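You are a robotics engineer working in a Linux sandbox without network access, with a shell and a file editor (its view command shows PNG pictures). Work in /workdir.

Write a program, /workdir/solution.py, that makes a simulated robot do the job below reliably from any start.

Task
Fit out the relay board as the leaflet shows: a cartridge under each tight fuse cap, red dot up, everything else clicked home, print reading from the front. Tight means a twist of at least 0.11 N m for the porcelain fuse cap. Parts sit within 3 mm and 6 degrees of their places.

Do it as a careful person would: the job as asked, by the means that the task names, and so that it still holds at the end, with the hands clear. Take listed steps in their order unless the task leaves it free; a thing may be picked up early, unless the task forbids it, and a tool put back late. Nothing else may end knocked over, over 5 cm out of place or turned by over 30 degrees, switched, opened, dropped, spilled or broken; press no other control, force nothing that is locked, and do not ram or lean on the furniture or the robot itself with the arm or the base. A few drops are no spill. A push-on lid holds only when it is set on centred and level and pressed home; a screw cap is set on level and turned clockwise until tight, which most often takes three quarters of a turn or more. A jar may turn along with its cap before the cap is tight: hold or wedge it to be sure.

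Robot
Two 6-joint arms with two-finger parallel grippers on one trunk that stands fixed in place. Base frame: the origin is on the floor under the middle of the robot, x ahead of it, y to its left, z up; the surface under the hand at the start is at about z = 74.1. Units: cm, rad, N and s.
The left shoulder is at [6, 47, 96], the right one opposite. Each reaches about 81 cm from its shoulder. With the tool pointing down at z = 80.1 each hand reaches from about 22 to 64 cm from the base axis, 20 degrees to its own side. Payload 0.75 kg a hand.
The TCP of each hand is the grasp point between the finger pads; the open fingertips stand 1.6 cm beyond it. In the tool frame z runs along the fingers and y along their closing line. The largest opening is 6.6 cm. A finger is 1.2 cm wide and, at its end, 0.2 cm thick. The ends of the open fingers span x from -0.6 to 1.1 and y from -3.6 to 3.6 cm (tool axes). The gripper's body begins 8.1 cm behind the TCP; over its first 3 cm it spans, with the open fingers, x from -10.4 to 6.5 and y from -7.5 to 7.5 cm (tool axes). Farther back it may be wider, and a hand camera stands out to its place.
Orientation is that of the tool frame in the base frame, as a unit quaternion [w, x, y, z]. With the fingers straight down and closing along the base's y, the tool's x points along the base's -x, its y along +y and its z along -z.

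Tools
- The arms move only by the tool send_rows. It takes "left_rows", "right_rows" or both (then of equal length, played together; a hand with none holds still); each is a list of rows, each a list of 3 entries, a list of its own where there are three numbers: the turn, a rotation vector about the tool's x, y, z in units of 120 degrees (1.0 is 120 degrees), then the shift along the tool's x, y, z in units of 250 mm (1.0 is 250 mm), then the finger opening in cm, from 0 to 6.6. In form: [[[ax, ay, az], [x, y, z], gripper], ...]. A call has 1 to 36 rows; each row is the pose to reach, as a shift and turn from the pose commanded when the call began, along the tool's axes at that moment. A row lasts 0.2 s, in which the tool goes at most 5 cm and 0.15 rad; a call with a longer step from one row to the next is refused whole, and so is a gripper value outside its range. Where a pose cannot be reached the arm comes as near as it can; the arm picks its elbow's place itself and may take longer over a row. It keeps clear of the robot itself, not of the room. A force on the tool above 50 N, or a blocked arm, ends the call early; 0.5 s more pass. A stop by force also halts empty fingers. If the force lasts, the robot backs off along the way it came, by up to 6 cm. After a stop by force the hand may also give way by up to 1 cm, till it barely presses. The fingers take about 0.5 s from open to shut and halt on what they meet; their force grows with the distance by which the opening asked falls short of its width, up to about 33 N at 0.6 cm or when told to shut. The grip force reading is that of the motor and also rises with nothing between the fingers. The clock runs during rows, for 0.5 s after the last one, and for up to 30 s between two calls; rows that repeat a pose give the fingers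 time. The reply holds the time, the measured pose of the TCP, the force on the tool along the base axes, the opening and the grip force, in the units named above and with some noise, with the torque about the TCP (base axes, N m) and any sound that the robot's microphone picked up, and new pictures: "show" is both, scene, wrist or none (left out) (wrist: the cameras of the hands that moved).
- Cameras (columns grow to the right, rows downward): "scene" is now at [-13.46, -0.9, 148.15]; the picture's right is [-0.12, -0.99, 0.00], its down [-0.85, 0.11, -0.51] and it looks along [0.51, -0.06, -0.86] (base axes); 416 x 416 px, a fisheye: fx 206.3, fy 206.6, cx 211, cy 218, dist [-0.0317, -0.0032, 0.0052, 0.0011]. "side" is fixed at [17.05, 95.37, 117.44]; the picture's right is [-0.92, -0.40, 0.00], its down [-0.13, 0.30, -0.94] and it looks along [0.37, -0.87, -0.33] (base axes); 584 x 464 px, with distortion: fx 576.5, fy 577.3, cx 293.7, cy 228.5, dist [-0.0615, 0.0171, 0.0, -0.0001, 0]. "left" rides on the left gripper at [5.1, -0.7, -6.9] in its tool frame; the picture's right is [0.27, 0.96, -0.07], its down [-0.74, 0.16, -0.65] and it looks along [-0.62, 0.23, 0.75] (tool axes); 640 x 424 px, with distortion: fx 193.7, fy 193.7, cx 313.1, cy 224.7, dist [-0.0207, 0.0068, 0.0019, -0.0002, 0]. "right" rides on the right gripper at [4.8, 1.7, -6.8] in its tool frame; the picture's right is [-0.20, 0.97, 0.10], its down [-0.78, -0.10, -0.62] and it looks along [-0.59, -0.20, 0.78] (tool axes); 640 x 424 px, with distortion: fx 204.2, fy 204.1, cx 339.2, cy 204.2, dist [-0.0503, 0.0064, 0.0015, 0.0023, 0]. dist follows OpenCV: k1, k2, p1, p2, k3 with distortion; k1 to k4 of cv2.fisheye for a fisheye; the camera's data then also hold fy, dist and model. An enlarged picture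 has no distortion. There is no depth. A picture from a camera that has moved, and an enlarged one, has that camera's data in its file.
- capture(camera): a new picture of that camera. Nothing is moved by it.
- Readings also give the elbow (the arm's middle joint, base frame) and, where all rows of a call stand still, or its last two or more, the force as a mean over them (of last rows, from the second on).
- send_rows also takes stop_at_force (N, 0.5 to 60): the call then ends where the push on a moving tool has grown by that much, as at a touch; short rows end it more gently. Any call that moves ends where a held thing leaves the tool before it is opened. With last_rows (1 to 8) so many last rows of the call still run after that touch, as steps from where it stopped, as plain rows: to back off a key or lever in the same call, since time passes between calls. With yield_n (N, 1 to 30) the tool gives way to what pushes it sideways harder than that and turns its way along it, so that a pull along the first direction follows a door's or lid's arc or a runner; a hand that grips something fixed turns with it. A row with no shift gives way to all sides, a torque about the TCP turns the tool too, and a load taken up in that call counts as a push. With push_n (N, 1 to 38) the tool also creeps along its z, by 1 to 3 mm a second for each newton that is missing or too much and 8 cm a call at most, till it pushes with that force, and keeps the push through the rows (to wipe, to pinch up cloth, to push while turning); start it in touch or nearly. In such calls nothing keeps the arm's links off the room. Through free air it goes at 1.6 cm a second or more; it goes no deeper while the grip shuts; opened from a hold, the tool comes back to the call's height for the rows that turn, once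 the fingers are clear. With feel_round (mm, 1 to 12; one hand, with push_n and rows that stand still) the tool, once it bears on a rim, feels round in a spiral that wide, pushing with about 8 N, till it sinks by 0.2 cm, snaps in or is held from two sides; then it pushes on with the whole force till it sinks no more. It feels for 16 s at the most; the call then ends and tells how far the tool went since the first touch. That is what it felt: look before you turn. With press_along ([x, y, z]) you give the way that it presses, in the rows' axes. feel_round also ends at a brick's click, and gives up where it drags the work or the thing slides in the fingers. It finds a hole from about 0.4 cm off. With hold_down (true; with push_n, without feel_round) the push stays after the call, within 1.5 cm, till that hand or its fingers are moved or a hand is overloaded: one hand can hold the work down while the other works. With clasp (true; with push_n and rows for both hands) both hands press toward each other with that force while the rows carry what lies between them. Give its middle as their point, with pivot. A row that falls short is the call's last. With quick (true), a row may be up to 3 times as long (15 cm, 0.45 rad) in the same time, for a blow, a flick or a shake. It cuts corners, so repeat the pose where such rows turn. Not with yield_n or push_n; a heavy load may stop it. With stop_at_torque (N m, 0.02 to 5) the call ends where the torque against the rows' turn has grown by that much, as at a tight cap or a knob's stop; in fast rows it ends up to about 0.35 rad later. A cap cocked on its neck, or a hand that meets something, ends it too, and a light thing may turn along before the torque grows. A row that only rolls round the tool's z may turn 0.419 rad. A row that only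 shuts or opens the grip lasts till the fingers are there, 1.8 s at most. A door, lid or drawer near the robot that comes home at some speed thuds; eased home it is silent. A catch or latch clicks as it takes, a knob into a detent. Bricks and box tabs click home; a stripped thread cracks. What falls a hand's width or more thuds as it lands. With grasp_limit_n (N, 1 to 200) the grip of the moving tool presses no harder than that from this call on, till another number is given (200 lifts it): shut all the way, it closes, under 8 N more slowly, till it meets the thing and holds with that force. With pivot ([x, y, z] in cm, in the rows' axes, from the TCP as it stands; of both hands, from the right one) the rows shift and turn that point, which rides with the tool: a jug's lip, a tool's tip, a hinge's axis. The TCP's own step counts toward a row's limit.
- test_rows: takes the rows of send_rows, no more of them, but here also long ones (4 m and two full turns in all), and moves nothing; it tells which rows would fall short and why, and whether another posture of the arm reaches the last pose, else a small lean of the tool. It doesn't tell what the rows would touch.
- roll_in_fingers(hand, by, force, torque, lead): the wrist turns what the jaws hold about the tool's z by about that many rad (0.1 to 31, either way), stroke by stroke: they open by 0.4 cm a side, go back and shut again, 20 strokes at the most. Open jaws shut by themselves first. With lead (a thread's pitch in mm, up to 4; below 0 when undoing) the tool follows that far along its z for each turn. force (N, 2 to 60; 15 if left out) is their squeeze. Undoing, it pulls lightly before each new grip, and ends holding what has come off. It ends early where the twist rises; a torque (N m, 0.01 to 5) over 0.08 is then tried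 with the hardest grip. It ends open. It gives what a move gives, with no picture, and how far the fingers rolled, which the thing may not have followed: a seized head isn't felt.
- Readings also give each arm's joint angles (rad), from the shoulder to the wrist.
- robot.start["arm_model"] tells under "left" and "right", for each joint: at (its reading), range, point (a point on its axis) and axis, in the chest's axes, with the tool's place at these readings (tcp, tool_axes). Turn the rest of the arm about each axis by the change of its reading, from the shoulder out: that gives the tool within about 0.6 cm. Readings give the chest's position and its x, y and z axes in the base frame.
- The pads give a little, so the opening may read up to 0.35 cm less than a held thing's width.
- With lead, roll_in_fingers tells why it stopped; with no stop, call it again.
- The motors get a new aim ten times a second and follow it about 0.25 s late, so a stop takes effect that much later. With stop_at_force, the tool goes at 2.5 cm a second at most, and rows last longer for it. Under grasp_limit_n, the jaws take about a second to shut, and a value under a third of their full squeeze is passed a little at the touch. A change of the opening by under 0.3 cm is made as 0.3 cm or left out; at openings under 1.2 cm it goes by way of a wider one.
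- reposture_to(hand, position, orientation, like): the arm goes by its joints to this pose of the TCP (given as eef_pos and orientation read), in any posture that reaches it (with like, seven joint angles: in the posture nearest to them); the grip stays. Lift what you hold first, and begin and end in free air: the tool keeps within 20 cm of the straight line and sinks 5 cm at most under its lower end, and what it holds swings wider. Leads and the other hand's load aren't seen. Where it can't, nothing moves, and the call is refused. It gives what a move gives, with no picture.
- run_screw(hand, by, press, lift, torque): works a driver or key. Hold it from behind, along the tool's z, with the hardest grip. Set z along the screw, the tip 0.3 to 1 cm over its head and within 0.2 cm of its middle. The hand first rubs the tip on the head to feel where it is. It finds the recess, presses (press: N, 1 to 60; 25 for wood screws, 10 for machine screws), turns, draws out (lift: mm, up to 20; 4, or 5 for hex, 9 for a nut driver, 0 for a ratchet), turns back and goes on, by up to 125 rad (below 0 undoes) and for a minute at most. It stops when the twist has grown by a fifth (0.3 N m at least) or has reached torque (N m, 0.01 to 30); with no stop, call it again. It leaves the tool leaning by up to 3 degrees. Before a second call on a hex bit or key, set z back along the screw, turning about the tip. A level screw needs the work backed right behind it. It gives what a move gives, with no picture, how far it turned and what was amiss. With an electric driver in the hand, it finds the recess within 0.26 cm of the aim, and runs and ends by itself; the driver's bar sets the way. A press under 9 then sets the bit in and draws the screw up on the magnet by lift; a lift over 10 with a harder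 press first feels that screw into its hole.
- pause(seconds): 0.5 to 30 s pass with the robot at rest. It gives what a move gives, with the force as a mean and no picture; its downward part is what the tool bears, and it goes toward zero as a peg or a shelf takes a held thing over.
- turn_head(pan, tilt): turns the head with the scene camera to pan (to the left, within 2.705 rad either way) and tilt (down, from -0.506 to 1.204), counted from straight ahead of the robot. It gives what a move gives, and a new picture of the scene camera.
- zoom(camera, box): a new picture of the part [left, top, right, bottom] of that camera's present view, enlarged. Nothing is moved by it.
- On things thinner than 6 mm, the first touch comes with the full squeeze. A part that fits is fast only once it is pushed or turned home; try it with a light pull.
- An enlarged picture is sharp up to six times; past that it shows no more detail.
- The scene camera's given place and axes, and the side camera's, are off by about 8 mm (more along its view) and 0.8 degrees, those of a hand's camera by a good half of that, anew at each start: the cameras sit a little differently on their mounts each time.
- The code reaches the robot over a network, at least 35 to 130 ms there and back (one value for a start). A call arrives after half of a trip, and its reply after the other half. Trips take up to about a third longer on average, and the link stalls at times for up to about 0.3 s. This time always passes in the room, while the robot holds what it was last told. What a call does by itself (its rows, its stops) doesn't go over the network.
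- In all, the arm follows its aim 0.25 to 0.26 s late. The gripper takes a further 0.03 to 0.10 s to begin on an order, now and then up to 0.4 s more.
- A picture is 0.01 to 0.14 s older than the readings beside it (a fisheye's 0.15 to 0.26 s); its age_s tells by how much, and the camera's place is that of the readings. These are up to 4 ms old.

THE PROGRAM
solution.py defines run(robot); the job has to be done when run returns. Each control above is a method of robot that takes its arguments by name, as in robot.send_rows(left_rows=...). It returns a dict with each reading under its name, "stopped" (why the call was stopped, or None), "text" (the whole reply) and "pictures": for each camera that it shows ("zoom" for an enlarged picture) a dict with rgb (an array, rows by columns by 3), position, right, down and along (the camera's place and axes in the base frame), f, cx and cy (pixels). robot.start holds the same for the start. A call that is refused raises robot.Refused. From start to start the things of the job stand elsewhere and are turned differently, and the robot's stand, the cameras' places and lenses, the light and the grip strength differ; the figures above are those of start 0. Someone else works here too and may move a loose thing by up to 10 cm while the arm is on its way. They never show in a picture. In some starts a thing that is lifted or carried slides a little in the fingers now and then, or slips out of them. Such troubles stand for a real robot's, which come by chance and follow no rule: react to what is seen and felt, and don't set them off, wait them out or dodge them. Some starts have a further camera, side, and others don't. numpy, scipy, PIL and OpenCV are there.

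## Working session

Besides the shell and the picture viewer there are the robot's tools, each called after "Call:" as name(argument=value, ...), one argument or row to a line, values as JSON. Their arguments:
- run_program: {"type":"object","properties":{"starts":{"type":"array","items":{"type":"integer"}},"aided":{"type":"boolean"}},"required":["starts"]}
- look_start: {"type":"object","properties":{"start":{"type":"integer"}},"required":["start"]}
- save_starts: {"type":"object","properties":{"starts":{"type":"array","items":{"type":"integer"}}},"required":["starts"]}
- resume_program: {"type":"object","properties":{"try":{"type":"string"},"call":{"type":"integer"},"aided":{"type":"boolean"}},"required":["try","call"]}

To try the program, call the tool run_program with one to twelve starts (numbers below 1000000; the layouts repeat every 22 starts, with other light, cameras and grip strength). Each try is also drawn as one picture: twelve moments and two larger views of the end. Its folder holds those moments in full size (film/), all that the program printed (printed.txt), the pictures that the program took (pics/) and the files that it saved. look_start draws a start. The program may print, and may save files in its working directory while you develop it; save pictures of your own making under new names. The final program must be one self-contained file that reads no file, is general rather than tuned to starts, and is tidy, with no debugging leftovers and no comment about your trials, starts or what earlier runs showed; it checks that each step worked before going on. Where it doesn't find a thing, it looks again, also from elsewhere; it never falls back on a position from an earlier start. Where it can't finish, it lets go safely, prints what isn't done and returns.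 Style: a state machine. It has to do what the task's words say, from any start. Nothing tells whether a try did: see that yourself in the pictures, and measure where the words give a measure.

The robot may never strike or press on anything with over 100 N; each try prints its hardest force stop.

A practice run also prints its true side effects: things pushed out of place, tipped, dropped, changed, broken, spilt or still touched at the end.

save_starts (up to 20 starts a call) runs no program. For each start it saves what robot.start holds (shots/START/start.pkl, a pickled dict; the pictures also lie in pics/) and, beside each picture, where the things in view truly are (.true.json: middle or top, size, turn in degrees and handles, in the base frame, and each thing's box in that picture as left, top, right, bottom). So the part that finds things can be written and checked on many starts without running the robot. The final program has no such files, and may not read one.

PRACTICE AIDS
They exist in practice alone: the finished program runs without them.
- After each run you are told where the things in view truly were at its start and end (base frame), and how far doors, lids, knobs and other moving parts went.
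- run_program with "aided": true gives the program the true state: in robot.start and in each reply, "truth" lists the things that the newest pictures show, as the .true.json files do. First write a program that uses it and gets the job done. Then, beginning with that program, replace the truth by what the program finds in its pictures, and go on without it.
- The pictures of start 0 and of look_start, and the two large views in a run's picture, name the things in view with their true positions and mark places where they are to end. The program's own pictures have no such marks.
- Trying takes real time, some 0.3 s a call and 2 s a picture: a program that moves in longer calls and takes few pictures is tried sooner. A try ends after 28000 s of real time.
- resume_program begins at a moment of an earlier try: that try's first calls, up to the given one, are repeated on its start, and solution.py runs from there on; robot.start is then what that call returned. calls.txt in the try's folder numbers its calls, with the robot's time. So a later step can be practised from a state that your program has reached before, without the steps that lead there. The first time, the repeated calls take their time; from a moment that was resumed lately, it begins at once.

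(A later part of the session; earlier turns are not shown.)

View /workdir/tmp/m.png

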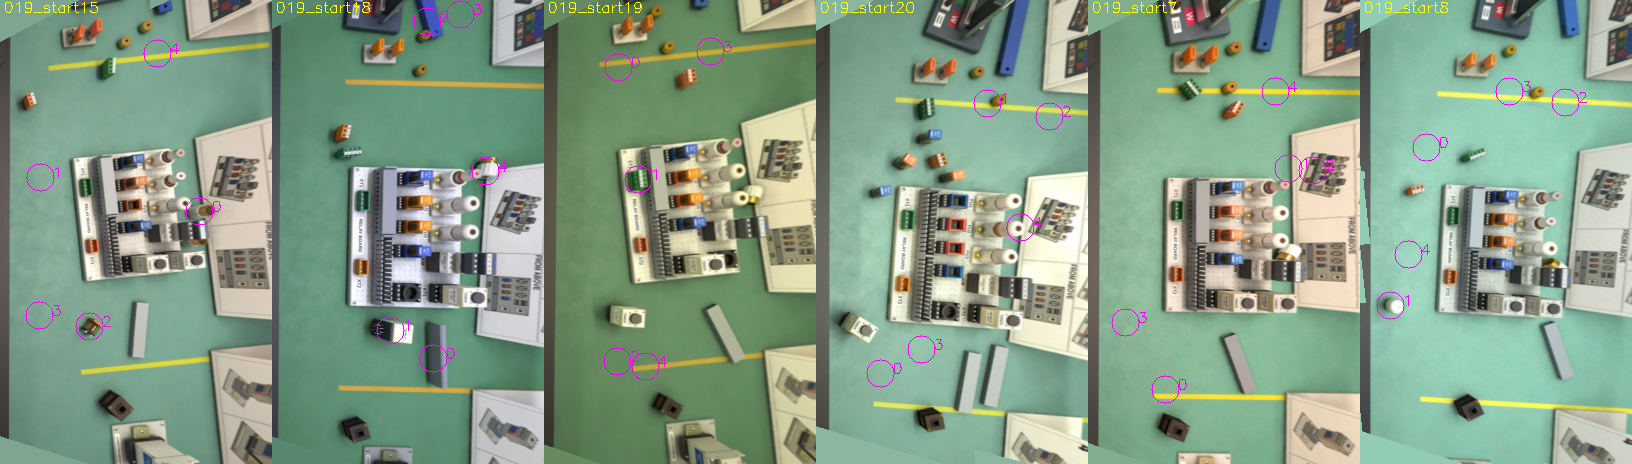

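```bash
cd /workdir && ls && wc -l src/* && cat dev/build.py && cat dev/dbg.py
```

```text
dev
pics
runs
shots
solution.py
src
start0
tmp
   76 src/a_geometry.py
   81 src/b_shapes.py
  169 src/c_models.py
  347 src/d_vision.py
  234 src/e_arm.py
  353 src/f_bench.py
  197 src/g_plan.py
  435 src/h_job.py
 1892 total
"""build.py [extra files...] [RUN:CALL] : sources (+ dev layers, + saved job state for resume_program) -> solution.py"""
import sys;sys.path.insert(0,'/workdir/dev')
from lib import *
def text(f):
    if ':' not in f: return open(f).read()
    r,n=f.split(':');st=pickle.load(open(f'/workdir/runs/{r}/states.pkl','rb'));return 'RESUME=%r\n'%((int(n),pickle.dumps((st[int(n)],st.get(-1)))),)
open('/workdir/solution.py','w').write(plain(source())+''.join('\n\n'+text(f) for f in sys.argv[1:]))
compile(open('/workdir/solution.py').read(),'solution.py','exec')
# ---- dev layer
import pickle,time,re,traceback
np.set_printoptions(precision=2,suppress=True,linewidth=170)
LIMIT=3600;LOG=[];SNAP=[];_t0=time.time()
def log(*a):
    LOG.append(' '.join(('%.2f'%x if isinstance(x,(float,np.floating)) else str(x)) for x in a));open('log.txt','a').write(LOG[-1]+'\n')
def v6(T): return '['+' '.join('%.1f'%x for x in to_vector(T)*np.repeat([10,1/DEG],3))+']'
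class Spy:
    def __init__(s,r): s.r=r;s.start=r.start;s.Refused=r.Refused;s.n=0;s.truth=r.start.get('truth');s.clock=0;s.last=None
    def __getattr__(s,k):
        def f(**kw):
            o=getattr(s.r,k)(**kw);s.n+=1;s.clock=o.get('clock',s.clock);s.last=o
            if o.get('truth'): s.truth=o['truth']
            x=[l for l in o['text'].split('\n') if l.strip() and not re.match(r'(clock|left_|right_|chest|head pan|\w+ joints allow|stops so far)',l)]
            if x and k not in('zoom','turn_head'): log('   #%d %s:'%(s.n,k),' | '.join(x)[:300])
            return o
        return f
def _run(self,state):
    while state:
        m=self.move;log('#%d t%.0f r%.0f %s'%(self.robot.n,self.robot.clock,time.time()-_t0,state.__name__),*((m.part.kind.name,m.purpose,m.grasp.arm.name,'cost',m.cost,'tilt %.0f'%(np.arcsin(-m.grasp.pose[2,0])/DEG),m.part.place[:2,3]) if state.__name__=='inspect' else ()))
        STATES[self.robot.n]=dump(self,state)
        if time.time()-_t0>LIMIT: log('TIME LIMIT');break
        try: state=state()
        except (Setback,self.robot.Refused) as e: log('SETBACK',e);state=self.recover
        except Exception: log(traceback.format_exc());print(LOG[-1]);break
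    pickle.dump(SNAP,open('snap.pkl','wb'));pickle.dump(STATES,open('states.pkl','wb'))
Job.run=_run
def pack(v): return (cv2.imencode('.jpg',v.rgb.astype(np.uint8),[1,97])[1],v.focal,v.centre,v.camera)
def wrapm(cls,name):
    def d(f):
        old=getattr(cls,name)
        def g(self,*a,**k): return f(self,lambda:old(self,*a,**k),*a)
        g.__name__=name;setattr(cls,name,g)
    return d
@wrapm(Arm,'look')
def _(s,go,*a):
    v=go();j=JOB[0];b=j.bench
    SNAP.append(dict(n=s.robot.n,view=pack(v),tool=s.tool,width=s.width,board=b.board,scale=b.scale,hold=j.hold,cur=b.parts.index(j.move.part) if j.move and j.move.part in b.parts else None,parts=[(b.kinds.index(p.kind),p.place,p.seat) for p in b.parts],truth=s.robot.truth));return v
@wrapm(Job,'survey')
def _(s,go):
    r=go();b=s.bench;STATES[-1]=pack(b.bare_map);log(' missing',[(k.name,b.missing(k)) for k in b.kinds if b.missing(k)])
    SNAP.append(dict(n=s.robot.n,tiles=[pack(v) for v in s.views],board=b.board,scale=b.scale,parts=[(b.kinds.index(p.kind),p.place,p.seat) for p in b.parts]));return r
@wrapm(Job,'calibrate')
def _(s,go):
    r=go();b=s.bench;log(' board',to_vector(b.board)*[1,1,1,0,0,1/DEG],'%.3f'%b.scale,len(b.board_sightings),len(b.finger_sightings))
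    for a in s.arms: log(' ',a.offsets/DEG,v6(inv(a.told_eye)@a.eye),to_vector(a.lean)[3:5]/DEG,[(apply(a.eye,x)-PAD).round(2) for q,x in b.finger_sightings if q is a])
    return r
@wrapm(Job,'measure_hold')
def _(s,go):
    h=s.hold;r=go();log('  hold',v6(inv(h)@s.hold),*s.fits,'w',s.arm.width,s.move.grasp.width);return r
@wrapm(Job,'measure_board')
def _(s,go):
    r=go();log('  board',v6(inv(s.move.goal)@r@s.move.goal),s.board_share);return r
@wrapm(Job,'bring')
def _(s,go,h):
    go();log('  bring',h,'at',s.height(),s.arm.error(s.tool_for(0),s.hold[:3,3])[:2]*10,'F',s.arm.force)
@wrapm(Arm,'push')
def _(s,go,T,tip,f):
    go();j=JOB[0];log('  push',f,'h',j.height() if j.hold is not None else s.tool[2,3],s.error(T,tip)*np.repeat([10,1/DEG],3),'F',s.force)
@wrapm(Job,'verify')
def _(s,go):
    r=go();log('  VERDICT',s.move.part.kind.name,'ok' if s.move.part.seat else 'BAD',*s.verdict);return r
@wrapm(Job,'screw')
def _(s,go):
    r=go();log('  TWIST',*s.twists);return r
_rec=recognise
def recognise(v,k,P,reach,o,lean=False):
    r=_rec(v,k,P,reach,o,lean)
    if lean: log('  seen' if reach>1 else '  cand '+k.name,r[0],v6(inv(P)@r[1]),'lean %.0f'%(lean_of(r[1])/DEG),*([apply(r[1],k.shape.middle)] if reach==1 else []))
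    return r
_red=redness
def redness(*a):
    r=_red(*a);log('  red',r);return r
JOB=[];STATES={};RESUME=None
def enc(j,x):
    if isinstance(x,Arm): return ('@arm',j.arms.index(x))
    if isinstance(x,Kind): return ('@kind',j.bench.kinds.index(x))
    if isinstance(x,Part) and x in j.bench.parts: return ('@part',j.bench.parts.index(x))
    if dataclasses.is_dataclass(x): return ('@data',type(x).__name__,enc(j,vars(x)))
    if isinstance(x,dict): return type(x)({enc(j,k):enc(j,v) for k,v in x.items()})
    if isinstance(x,(list,tuple,set)): return type(x)(enc(j,v) for v in x)
    return x
def dec(j,x):
    if isinstance(x,tuple) and x and isinstance(x[0],str) and x[0][:1]=='@':
        return globals()[x[1]](**dec(j,x[2])) if x[0]=='@data' else {'@arm':j.arms,'@kind':j.bench.kinds,'@part':j.bench.parts}[x[0]][x[1]]
    if isinstance(x,dict): return type(x)({dec(j,k):dec(j,v) for k,v in x.items()})
    if isinstance(x,(list,tuple,set)): return type(x)(dec(j,v) for v in x)
    return x
def dump(j,state):
    f=lambda o,skip:enc(j,{k:v for k,v in vars(o).items() if k not in skip.split()})
    return pickle.dumps(dict(state=state.__name__,parts=[f(p,'') for p in j.bench.parts],job=f(j,'robot bench head arms views first_views'),arms=[f(a,'robot lens sounds') for a in j.arms],bench=f(j.bench,'kinds parts board_shape first_map bare_map map clutter'),clutter=[(tuple(s.high-s.low),P) for s,P in j.bench.clutter]))
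def restore(j,data,first):
    d=pickle.loads(data);j.bench.parts=[Part(**dec(j,p)) for p in d['parts']]
    for o,x in zip([j,j.bench,*j.arms],[d['job'],d['bench'],*d['arms']]): vars(o).update(dec(j,x))
    j.bench.resize(j.bench.scale);j.bench.clutter=[(block(*s),P) for s,P in d.get('clutter',())]
    if first: j.bench.map=j.bench.bare_map=View(cv2.imdecode(first[0],1),*first[1:]);STATES[-1]=first
    return getattr(j,d['state'])
def run(robot):
    robot=Spy(robot)
    if RESUME: robot.start=dict(robot.start,pictures={n:robot.capture(camera=n)['pictures'][n] for n in('left','right')})
    j=Job(robot);JOB.append(j);state=j.wake
    if RESUME:
        j.robot.n+=RESUME[0];state=restore(j,*pickle.loads(RESUME[1]));j.head.turn()
    j.run(state)
```

```bash
cd /workdir && cat src/h*
```

```text
# --------------------------------------------------------------------------- the job

HEAD_POSES = [(0.1, 0.85), (-0.25, 0.95), (0.45, 0.75)]
# Where a hand looks at the board from: towards its own side, away, up, then yaw and tilt.
VIEWPOINTS = [(8, -14, 16, 0, 10), (-2, -10, 13, 50, 20), (16, 0, 12, 85, 10), (4, 0, 13, 30, 30),
              (8, -16, 12, -35, 0), (2, -12, 13, 0, 45)]
ATTEMPTS, SETBACKS = 12, 30
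FULL_GRIP, TWISTING_GRIPS = 200, (14, 18, 24, 200)
TIGHT = 0.11


class Head:
    """The scene camera."""

    def __init__(self, robot):
        self.robot, self.poses = robot, itertools.cycle(HEAD_POSES)

    def turn(self):
        pan, tilt = next(self.poses)
        self.picture = self.robot.turn_head(pan=pan, tilt=tilt)["pictures"]["scene"]

    def look(self, point, radius):
        picture, seen = self.picture, apply(inv(camera_pose(self.picture)), point)
        middle = unit(seen[:2]) * np.arctan2(norm(seen[:2]), seen[2]) * picture["f"] + (picture["cx"], picture["cy"])
        box = zoom_box(picture, middle, radius * picture["f"] / norm(seen))
        return View.of(self.robot.zoom(camera="scene", box=box)["pictures"]["zoom"])


class Job:
    """The state machine. A state is a method that returns the next state; a `Setback` leads to `recover`."""

    def __init__(self, robot):
        self.robot, self.bench, self.head = robot, Bench(), Head(robot)
        self.arms = [Arm(robot, name) for name in ("left", "right")]
        self.attempts = collections.Counter()
        self.arm, self.setbacks = self.arms[0], 0
        self.wanted = self.seat = self.move = None
        self.hold = None  # the pose of the part in the tool's axes
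        self.correction, self.tries, self.is_fast = np.eye(4), 0, False

    def run(self, state):
        while state:
            try:
                state = state()
            except (Setback, self.robot.Refused) as trouble:
                print("Setback:", trouble)
                state = self.recover

    # ----- shared steps

    def park(self, arm):
        rest = hand_pose((28, 60 * arm.side, 106), 25 * arm.side)
        if norm(arm.error(rest, PAD)[:3]) > 5:
            arm.follow(route(arm, rest, self.bench.obstacles()))

    def travel(self, arm, goal):
        for other in self.arms:
            if other is not arm:
                self.park(other)
        self.arm = arm
        if self.hold is None:
            arm.follow(route(arm, goal, self.bench.obstacles()))
        else:
            shape = self.move.part.kind.shape
            load = apply(self.hold, lattice(shape.low, shape.high, 2))
            arm.follow(route(arm, goal, self.bench.obstacles(self.move.part), load), 0.55)

    def surroundings(self, part):
        return [self.arm.fingers(), *self.bench.scene(part)]

    def is_holding(self):
        return self.hold is not None and self.arm.opening == 0 and abs(self.arm.width + 0.1 - self.move.grasp.width) < 0.4

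    def measure_hold(self):
        """Finds how the part sits in the fingers: as before, or slid down and swung about the pads."""
        arm, part, shape = self.arm, self.move.part, self.move.part.kind.shape
        if not self.is_holding():
            raise Setback(f"the {part.kind.name} is not in the fingers")
        guess, pads = arm.tool @ self.hold, inv(self.hold) @ pose(PAD)
        view, others = arm.look(apply(guess, shape.middle), shape.radius + 1), self.surroundings(part)
        view = view if part.kind.is_slender else view.reduced(2)
        kept = fit_edges([view], shape, guess, guess, spread(0.03, (0.15, 0.3, 0.3), pads), others, (6, 3))
        doubt = spread((0.4, 0.03, 0.4), (0.3, 8, 0.3), pads)
        fits = [fit_edges([view], shape, guess, guess, doubt, others, (24, 12, 6, 3))]
        if kept[1] < 0.45:
            slides = [shift(z=-drop) @ guess @ pads @ turn(y=swing * DEG) @ inv(pads)
                      for drop, swing in itertools.product((0.1, 0.4, 0.8), (-14, -7, 0, 7, 14))]
            fits += [fit_edges([view], shape, slide, guess, doubt, others, (10, 5, 3)) for slide in slides]
        slid = max(fits, key=second)
        self.fits = kept[1], slid[1]
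        part.place, share = slid if slid[1] > kept[1] + 0.12 else kept
        self.hold = inv(arm.tool) @ part.place
        return share

    def measure_board(self):
        """The correction that takes the board to where this hand's camera sees it now."""
        bench, view = self.bench, self.arm.look()
        doubt = spread(0.25, 0.8, inv(bench.board) @ self.arm.tool)
        others = [self.arm.fingers(), *bench.things()]
        place, share = fit_edges([view], bench.board_shape, bench.board, bench.board, doubt, others, (8, 3))
        self.board_share = share
        return place @ inv(bench.board) if share > 0.35 else np.eye(4)

    def tool_for(self, height):
        """The tool's pose that holds the part this far over its goal."""
        return shift(z=height) @ self.correction @ self.move.goal @ inv(self.hold)

    def height(self):
        """How far the held part is over its goal."""
        return -self.arm.error(self.tool_for(0), self.hold[:3, 3])[2]

    @property
    def entry(self):
        """How far over its goal the part meets its socket."""
        kind = self.move.part.kind
        return (kind.entry - kind.home) * self.bench.scale * (self.move.purpose == "fit")

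    @property
    def stiff(self):
        """How far over its goal the part may come to a stand when it is well in its socket."""
        return self.move.part.kind.stiff * self.bench.scale

    def is_in_socket(self):
        miss = self.arm.error(self.tool_for(0), self.hold[:3, 3])
        return self.move.purpose == "fit" and norm(miss[:2]) < 0.5 and -miss[2] < self.stiff + 0.2

    def bring(self, height):
        """Takes the part to a height over its goal; what it has to go sideways, it goes at the higher end."""
        arm, goal, rise = self.arm, self.tool_for(height), height - self.height()
        corner = shift(z=rise) @ arm.tool if rise > 0 else shift(z=-rise) @ goal
        arm.follow(arm.line(arm.tool, corner) + arm.line(corner, goal), 0.3)
        arm.settle(goal, self.hold[:3, 3], 0.15)

    def open_round(self, tool):
        """Opens the fingers as far from the part as there is room beside it."""
        width, obstacles = self.move.grasp.width, self.bench.obstacles(self.move.part)
        gaps = [(obstacles.clearance(apply(tool, finger_points(round(width + 2 * gap, 1))), gap) + 0.2 * gap, gap)
                for gap in np.linspace(FINGER_ROOM, 1, 5)]
        self.arm.grip(width + 2 * max(gaps)[1])

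    def shut(self, force):
        for _ in range(2):
            self.arm.grip(0, grasp_limit_n=force)
            if self.is_holding():
                return
        raise Setback(f"the {self.move.part.kind.name} is not between the fingers")

    def push(self, force):
        self.arm.push(self.tool_for(self.height()), self.hold[:3, 3], force)

    def open_seats(self):
        return [(kind, seat) for kind in self.bench.kinds for seat in self.bench.open_seats(kind)]

    # ----- states

    def wake(self):
        for arm in self.arms:
            arm.find_aim()
            arm.move(shift(z=max(102 - arm.tool[2, 3], 1)) @ arm.tool)
            self.park(arm)
        return self.find_board

    def find_board(self):
        for _ in HEAD_POSES:
            self.head.turn()
            if self.bench.find_board(self.head.look(self.bench.board[:3, 3], 25)):
                return self.calibrate
        print("Nothing is done: the relay board was not found.")
        return None

    def calibrate(self):
        for arm in self.arms:
            for index, (x, y, z, yaw, tilt) in enumerate(VIEWPOINTS):
                arm.opening = 2.5 if index in (0, 4) else OPEN
                self.travel(arm, self.bench.board @ hand_pose((-x * arm.side, y, z), 90 - yaw * arm.side, tilt))
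                if arm.opening < OPEN:
                    self.bench.sight_fingers(arm)
                    arm.grip(OPEN)
                self.bench.sight_board(arm)
        return self.survey

    def survey(self):
        bench = self.bench
        for arm in self.arms:
            self.park(arm)
        self.views = views = [self.head.look((x, y, bench.table), 10) for x in (62, 36) for y in (42, 24, 6, -12, -30)]
        bench.anchor(views)
        bench.take_stock(views)
        return self.choose

    def search(self):
        """Looks for a missing part with the hand cameras: where the bench has changed, then all over it."""
        bench, missing = self.bench, self.bench.missing(self.wanted)
        areas = [(points, 4) for points in bench.changes()]
        areas += [([np.r_[cell, bench.table]], CELL_RADIUS) for cell in sorted(CELLS, key=second)]
        for points, reach in areas:
            cost, arm, tool = plan_look(self.arms, np.mean(points, 0), bench.obstacles())
            if np.isinf(cost) or reach == CELL_RADIUS and bench.missing(self.wanted) < missing:
                continue
            arm.opening = OPEN
            self.travel(arm, tool)
            view = arm.look(np.mean(points, 0), reach + 5)
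            for kind in filter(bench.missing, bench.kinds):
                spots = [pose(point) @ rest for point in points for rest in kind.rests()]
                bench.find_parts([view], kind, spots, reach, 6 + 2 * len(points), arm.fingers())
            if not any(map(bench.missing, bench.kinds)):
                break
        bench.map_clutter()
        return self.choose

    def choose(self):
        """Plans the next move for the first open seat. A loose part on the board goes before those on the mat."""
        bench = self.bench
        for kind, seat in self.open_seats():
            self.attempts[kind, seat] += 1
            is_empty = kind.fastening == "thread" and not any(part.seat == seat for part in bench.parts)
            if self.attempts[kind, seat] > ATTEMPTS or is_empty:
                continue
            moves = [plan_move(bench, self.arms, part, seat) for part in bench.parts if part.kind is kind and not part.seat]
            moves = [move for move in moves if move and np.isfinite(move.cost)]
            self.wanted, self.seat = kind, seat
            if moves:
                self.move = min(moves, key=lambda move: (bench.off_board(move.part.middle) > 0, move.cost))
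                return self.inspect
            self.attempts[kind, seat] += 4
            return self.search if bench.missing(kind) else self.survey
        return self.finish

    def inspect(self):
        """Looks at the part from just before it: it may not be where it was."""
        part, grasp, arm, shape = self.move.part, self.move.grasp, self.move.grasp.arm, self.move.part.kind.shape
        arm.opening = OPEN
        self.travel(arm, part.place @ self.move.spin @ grasp.pose @ shift(z=-HOVER))
        view, others = arm.look(part.middle, 1.4 * shape.radius + 1.5), self.surroundings(part)
        score, place = recognise(view, part.kind, part.place, 2, others, True)
        doubt = spread((0.3, 0.3, 0.04), (0.3, 0.3, 3), shape.level(place))
        place, share = fit_edges([view], shape, place, place, doubt, others, (6, 3))
        if score < CERTAIN and (share < 0.5 or self.bench.off_board(part.middle) > 0):
            self.bench.parts.remove(part)
            return self.survey
        if part.kind.make is cartridge_shape and (inv(place) @ view.camera)[2, 3] > shape.high[2] + 2:
            if redness(view, place, shape) < 0.2:
                place = place @ pose(2 * shape.middle, (np.pi, 0, 0))
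        change, part.place = inv(part.place) @ place, place
        if norm(change[:3, 3]) > 0.8 or norm(to_vector(change)[3:]) > 7 * DEG:
            return self.choose
        return self.drag if self.move.purpose == "drag" else self.take

    def drag(self):
        arm, touch = self.arm, self.move.grasp
        start, end = self.move.part.place @ touch.pose, self.move.goal @ touch.pose
        arm.grip(touch.width)
        arm.move(shift(z=1) @ start)
        for place, height in ((start, -0.7), (end, -0.7), (end, 3)):
            arm.move(shift(z=height) @ place, 0.2, free=False)
        return self.survey

    def take(self):
        arm, grasp = self.arm, self.move.grasp
        tool = self.move.part.place @ self.move.spin @ grasp.pose
        self.open_round(tool)
        arm.settle(tool @ shift(z=-2.6), PAD, 0.15)
        arm.settle(tool, PAD, 0.08, 0.13)
        self.hold, self.correction, self.tries, arm.sounds = inv(grasp.pose), np.eye(4), 0, ""
        self.shut(FULL_GRIP)
        missed = inv(arm.tool) @ tool
        self.hold = pose(apply(missed, PAD) * [1, 0, 1], (0, to_vector(missed)[4], 0)) @ inv(grasp.pose @ pose(PAD))
        return self.fasten if self.is_in_socket() else self.carry

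    def carry(self):
        self.travel(self.arm, self.tool_for(self.entry + 3))
        self.measure_hold()
        return self.align if self.move.purpose == "fit" else self.set_down

    def set_down(self):
        self.bring(0.8)
        self.measure_hold()
        self.arm.move(self.tool_for(-0.15), 0.15, free=False)
        self.push(1)
        return self.release

    def put_aside(self):
        """The part cannot be fitted as it is held: it goes to a free spot, to be taken anew."""
        part, kind, obstacles = self.move.part, self.move.part.kind, self.bench.obstacles(self.move.part)
        grasp = dataclasses.replace(self.move.grasp, pose=inv(self.hold))
        spots = [(*rate(grasp, kind, shift(z=0.5) @ spot, obstacles), spot) for spot in free_spots(kind, kind.rests(), obstacles)]
        cost, spin, spot = min(spots, key=lambda option: option[0] + 20 * lean_of(option[2]))
        self.move, self.correction = Move(part, grasp, spin, spot @ spin, cost), np.eye(4)
        return self.carry

    def align(self):
        arm, grasp, obstacles = self.arm, self.move.grasp, self.bench.obstacles(self.move.part)
        if self.tries > 2 or np.isinf(strain(arm, arm.within_reach(self.tool_for(0.4), 0.6), grasp.width, obstacles)):
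            return self.put_aside
        self.tries += 1
        self.bring(self.entry + 0.7)
        if self.measure_hold() < 0.25:
            return self.put_aside
        self.correction = self.measure_board()
        arm.settle(self.tool_for(self.entry + 0.55), self.hold[:3, 3])
        return self.insert

    def insert(self):
        self.arm.sounds = ""
        self.arm.move(self.tool_for(self.entry - 0.65), 0.15, free=False)
        if self.height() > self.entry - 0.27:
            self.push(5)
        if self.height() > max(self.entry - 0.27, self.stiff):
            return self.align
        if self.height() > self.stiff + 0.1:
            self.arm.move(self.tool_for(self.stiff - 0.15), 0.15, free=False)
        return self.fasten

    def fasten(self):
        self.is_fast = False
        return self.screw if self.move.part.kind.fastening == "thread" else self.press

    def press(self):
        """Presses harder step by step, and once more when the part is home. One that jams is lifted and set anew."""
        arm, clicks = self.arm, self.move.part.kind.fastening == "click"
        for force in (8, 15, 22, 29, 35):
            was_fast = self.is_fast
            self.push(force)
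            self.is_fast = arm.has_snapped if clicks else self.height() < 0.2
            if was_fast or norm(arm.force) > 41 or force > 8 and not self.is_fast and self.height() > self.stiff:
                break
        self.push(0)
        self.is_fast |= arm.has_snapped or self.tries != 1 and abs(self.height()) < 0.12
        return self.release if self.is_fast else self.align

    def screw(self):
        """Turns the cap stroke by stroke, till the fingers slip on it at well over the torque asked for."""
        arm, grasp = self.arm, self.move.grasp
        _, start, end = stroke_range(grasp, self.move.goal, self.bench.obstacles(self.move.part))
        self.push(3)
        if not self.is_in_socket():
            return self.align
        top, lead = self.height(), THREAD_LENGTH * self.bench.scale / (2 * np.pi * THREAD_TURNS)
        yaws, turned, idle, twists = np.linspace(start, end, 16), 0.0, [0.08], []

        def tool(yaw, angle):
            return shift(z=max(top - lead * angle, 0)) @ self.correction @ self.move.goal @ turn(z=yaw) @ inv(self.hold)

        def sweep(yaws, angles):
            arm.follow([arm.reach(tool(*step)) for step in zip(yaws, angles)], 0.9, free=False)
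            return arm.torque[2]

        while len(twists) < 8 and sum(twist > 1.8 * TIGHT for twist in twists) < 2:
            if turned:
                arm.grip(grasp.width + 2.5 * FINGER_ROOM)
                self.hold = inv(grasp.pose)
                sweep(yaws[::-1], np.full(len(yaws), turned))
                arm.settle(tool(start, turned), PAD, 0.15, 0.25)
            self.shut(TWISTING_GRIPS[len(twists) // 2])
            angles = turned + start - yaws
            turned = angles[-1]
            if lead * turned < top and idle[-1] < np.median(idle) + TIGHT:
                idle.append(sweep(yaws, angles))
            else:
                twists.append(max(map(sweep, np.split(yaws, 4), np.split(angles, 4))) - np.median(idle))
        self.twists = np.round(idle, 2), np.round(twists, 2), turned / DEG, top
        self.is_fast = max(twists) > 1.4 * TIGHT
        return self.release

    def release(self):
        """Opens, takes back what the hand has sprung aside, and draws the fingers off."""
        arm, tool = self.arm, self.arm.tool
        self.move.part.place, self.hold = self.move.goal, None
        self.open_round(tool)
        arm.settle(tool, PAD, 0.15, 0.6)
        arm.move(tool @ shift(z=-HOVER + 1), free=False)
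        return self.verify if self.move.purpose == "fit" else self.choose

    def verify(self):
        """Measures the part in its seat, now that the fingers have let go."""
        arm, part, shape = self.arm, self.move.part, self.move.part.kind.shape
        arm.grip(arm.opening + 1.5)
        home = self.measure_board() @ part.place
        view, others = arm.look(part.middle, shape.radius + 1.5), self.surroundings(part)
        view = view if part.kind.is_slender else view.reduced(2)
        fits = [fit_edges([view], shape, guess, guess, spread((0.03, 0.03, 0.2), (0.4, 0.4, 1.5)), others, (8, 4))
                for guess in (home, shift(z=0.35) @ home)]
        place, share = max(fits, key=lambda fit: fit[1] - 0.15 * fit[0][2, 3])
        error = to_vector(inv(home) @ place)
        self.verdict = error * np.repeat([10, 57], 3), share, self.is_fast
        is_fast = self.is_fast and (arm.has_snapped or "pop" not in arm.sounds)
        if is_fast and share > 0.35 and norm(error[:2]) < 0.25 and error[2] < 0.22 and norm(error[3:]) < 5 * DEG:
            part.seat = self.seat
        else:
            part.place = part.place @ from_vector(error)
        return self.choose

    def recover(self):
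        """Gets the hand free, with the part unless that is in its socket, and takes stock."""
        arm, self.setbacks = self.arm, self.setbacks + 1
        if self.setbacks > SETBACKS + 4:
            return self.report
        if self.hold is not None and self.is_in_socket():
            self.move.part.place, self.hold = shift(z=self.height()) @ self.move.goal, None
        elif self.hold is not None and not self.is_holding():
            self.bench.parts.remove(self.move.part)
            self.hold = None
        elif self.hold is not None and self.setbacks >= SETBACKS:
            return self.let_go
        if self.hold is None:
            arm.grip(arm.width + 2 * FINGER_ROOM)
        if arm.tool[2, 3] < self.bench.table + 14:
            arm.move(shift(z=4) @ arm.tool, free=False)
        if not arm.aim_known:
            arm.find_aim()
        return self.put_aside if self.hold is not None else self.survey if self.setbacks < SETBACKS else self.finish

    def let_go(self):
        """Lowers a part that cannot be put anywhere till it touches down; `recover` then opens the fingers."""
        arm, self.hold = self.arm, None
        arm.send(arm.line(arm.tool, shift(z=self.bench.table + 2 - arm.tool[2, 3]) @ arm.tool), stop_at_force=15)
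        return self.recover

    def finish(self):
        for arm in self.arms:
            self.park(arm)
        return self.report

    def report(self):
        for kind, seat in self.open_seats():
            print(f"Not done: {kind.name} {sorted(kind.seats).index(seat) + 1} of {len(kind.seats)}.")
        if not self.open_seats():
            print("The relay board is fitted out.")


def run(robot):
    job = Job(robot)
    job.run(job.wake)
```

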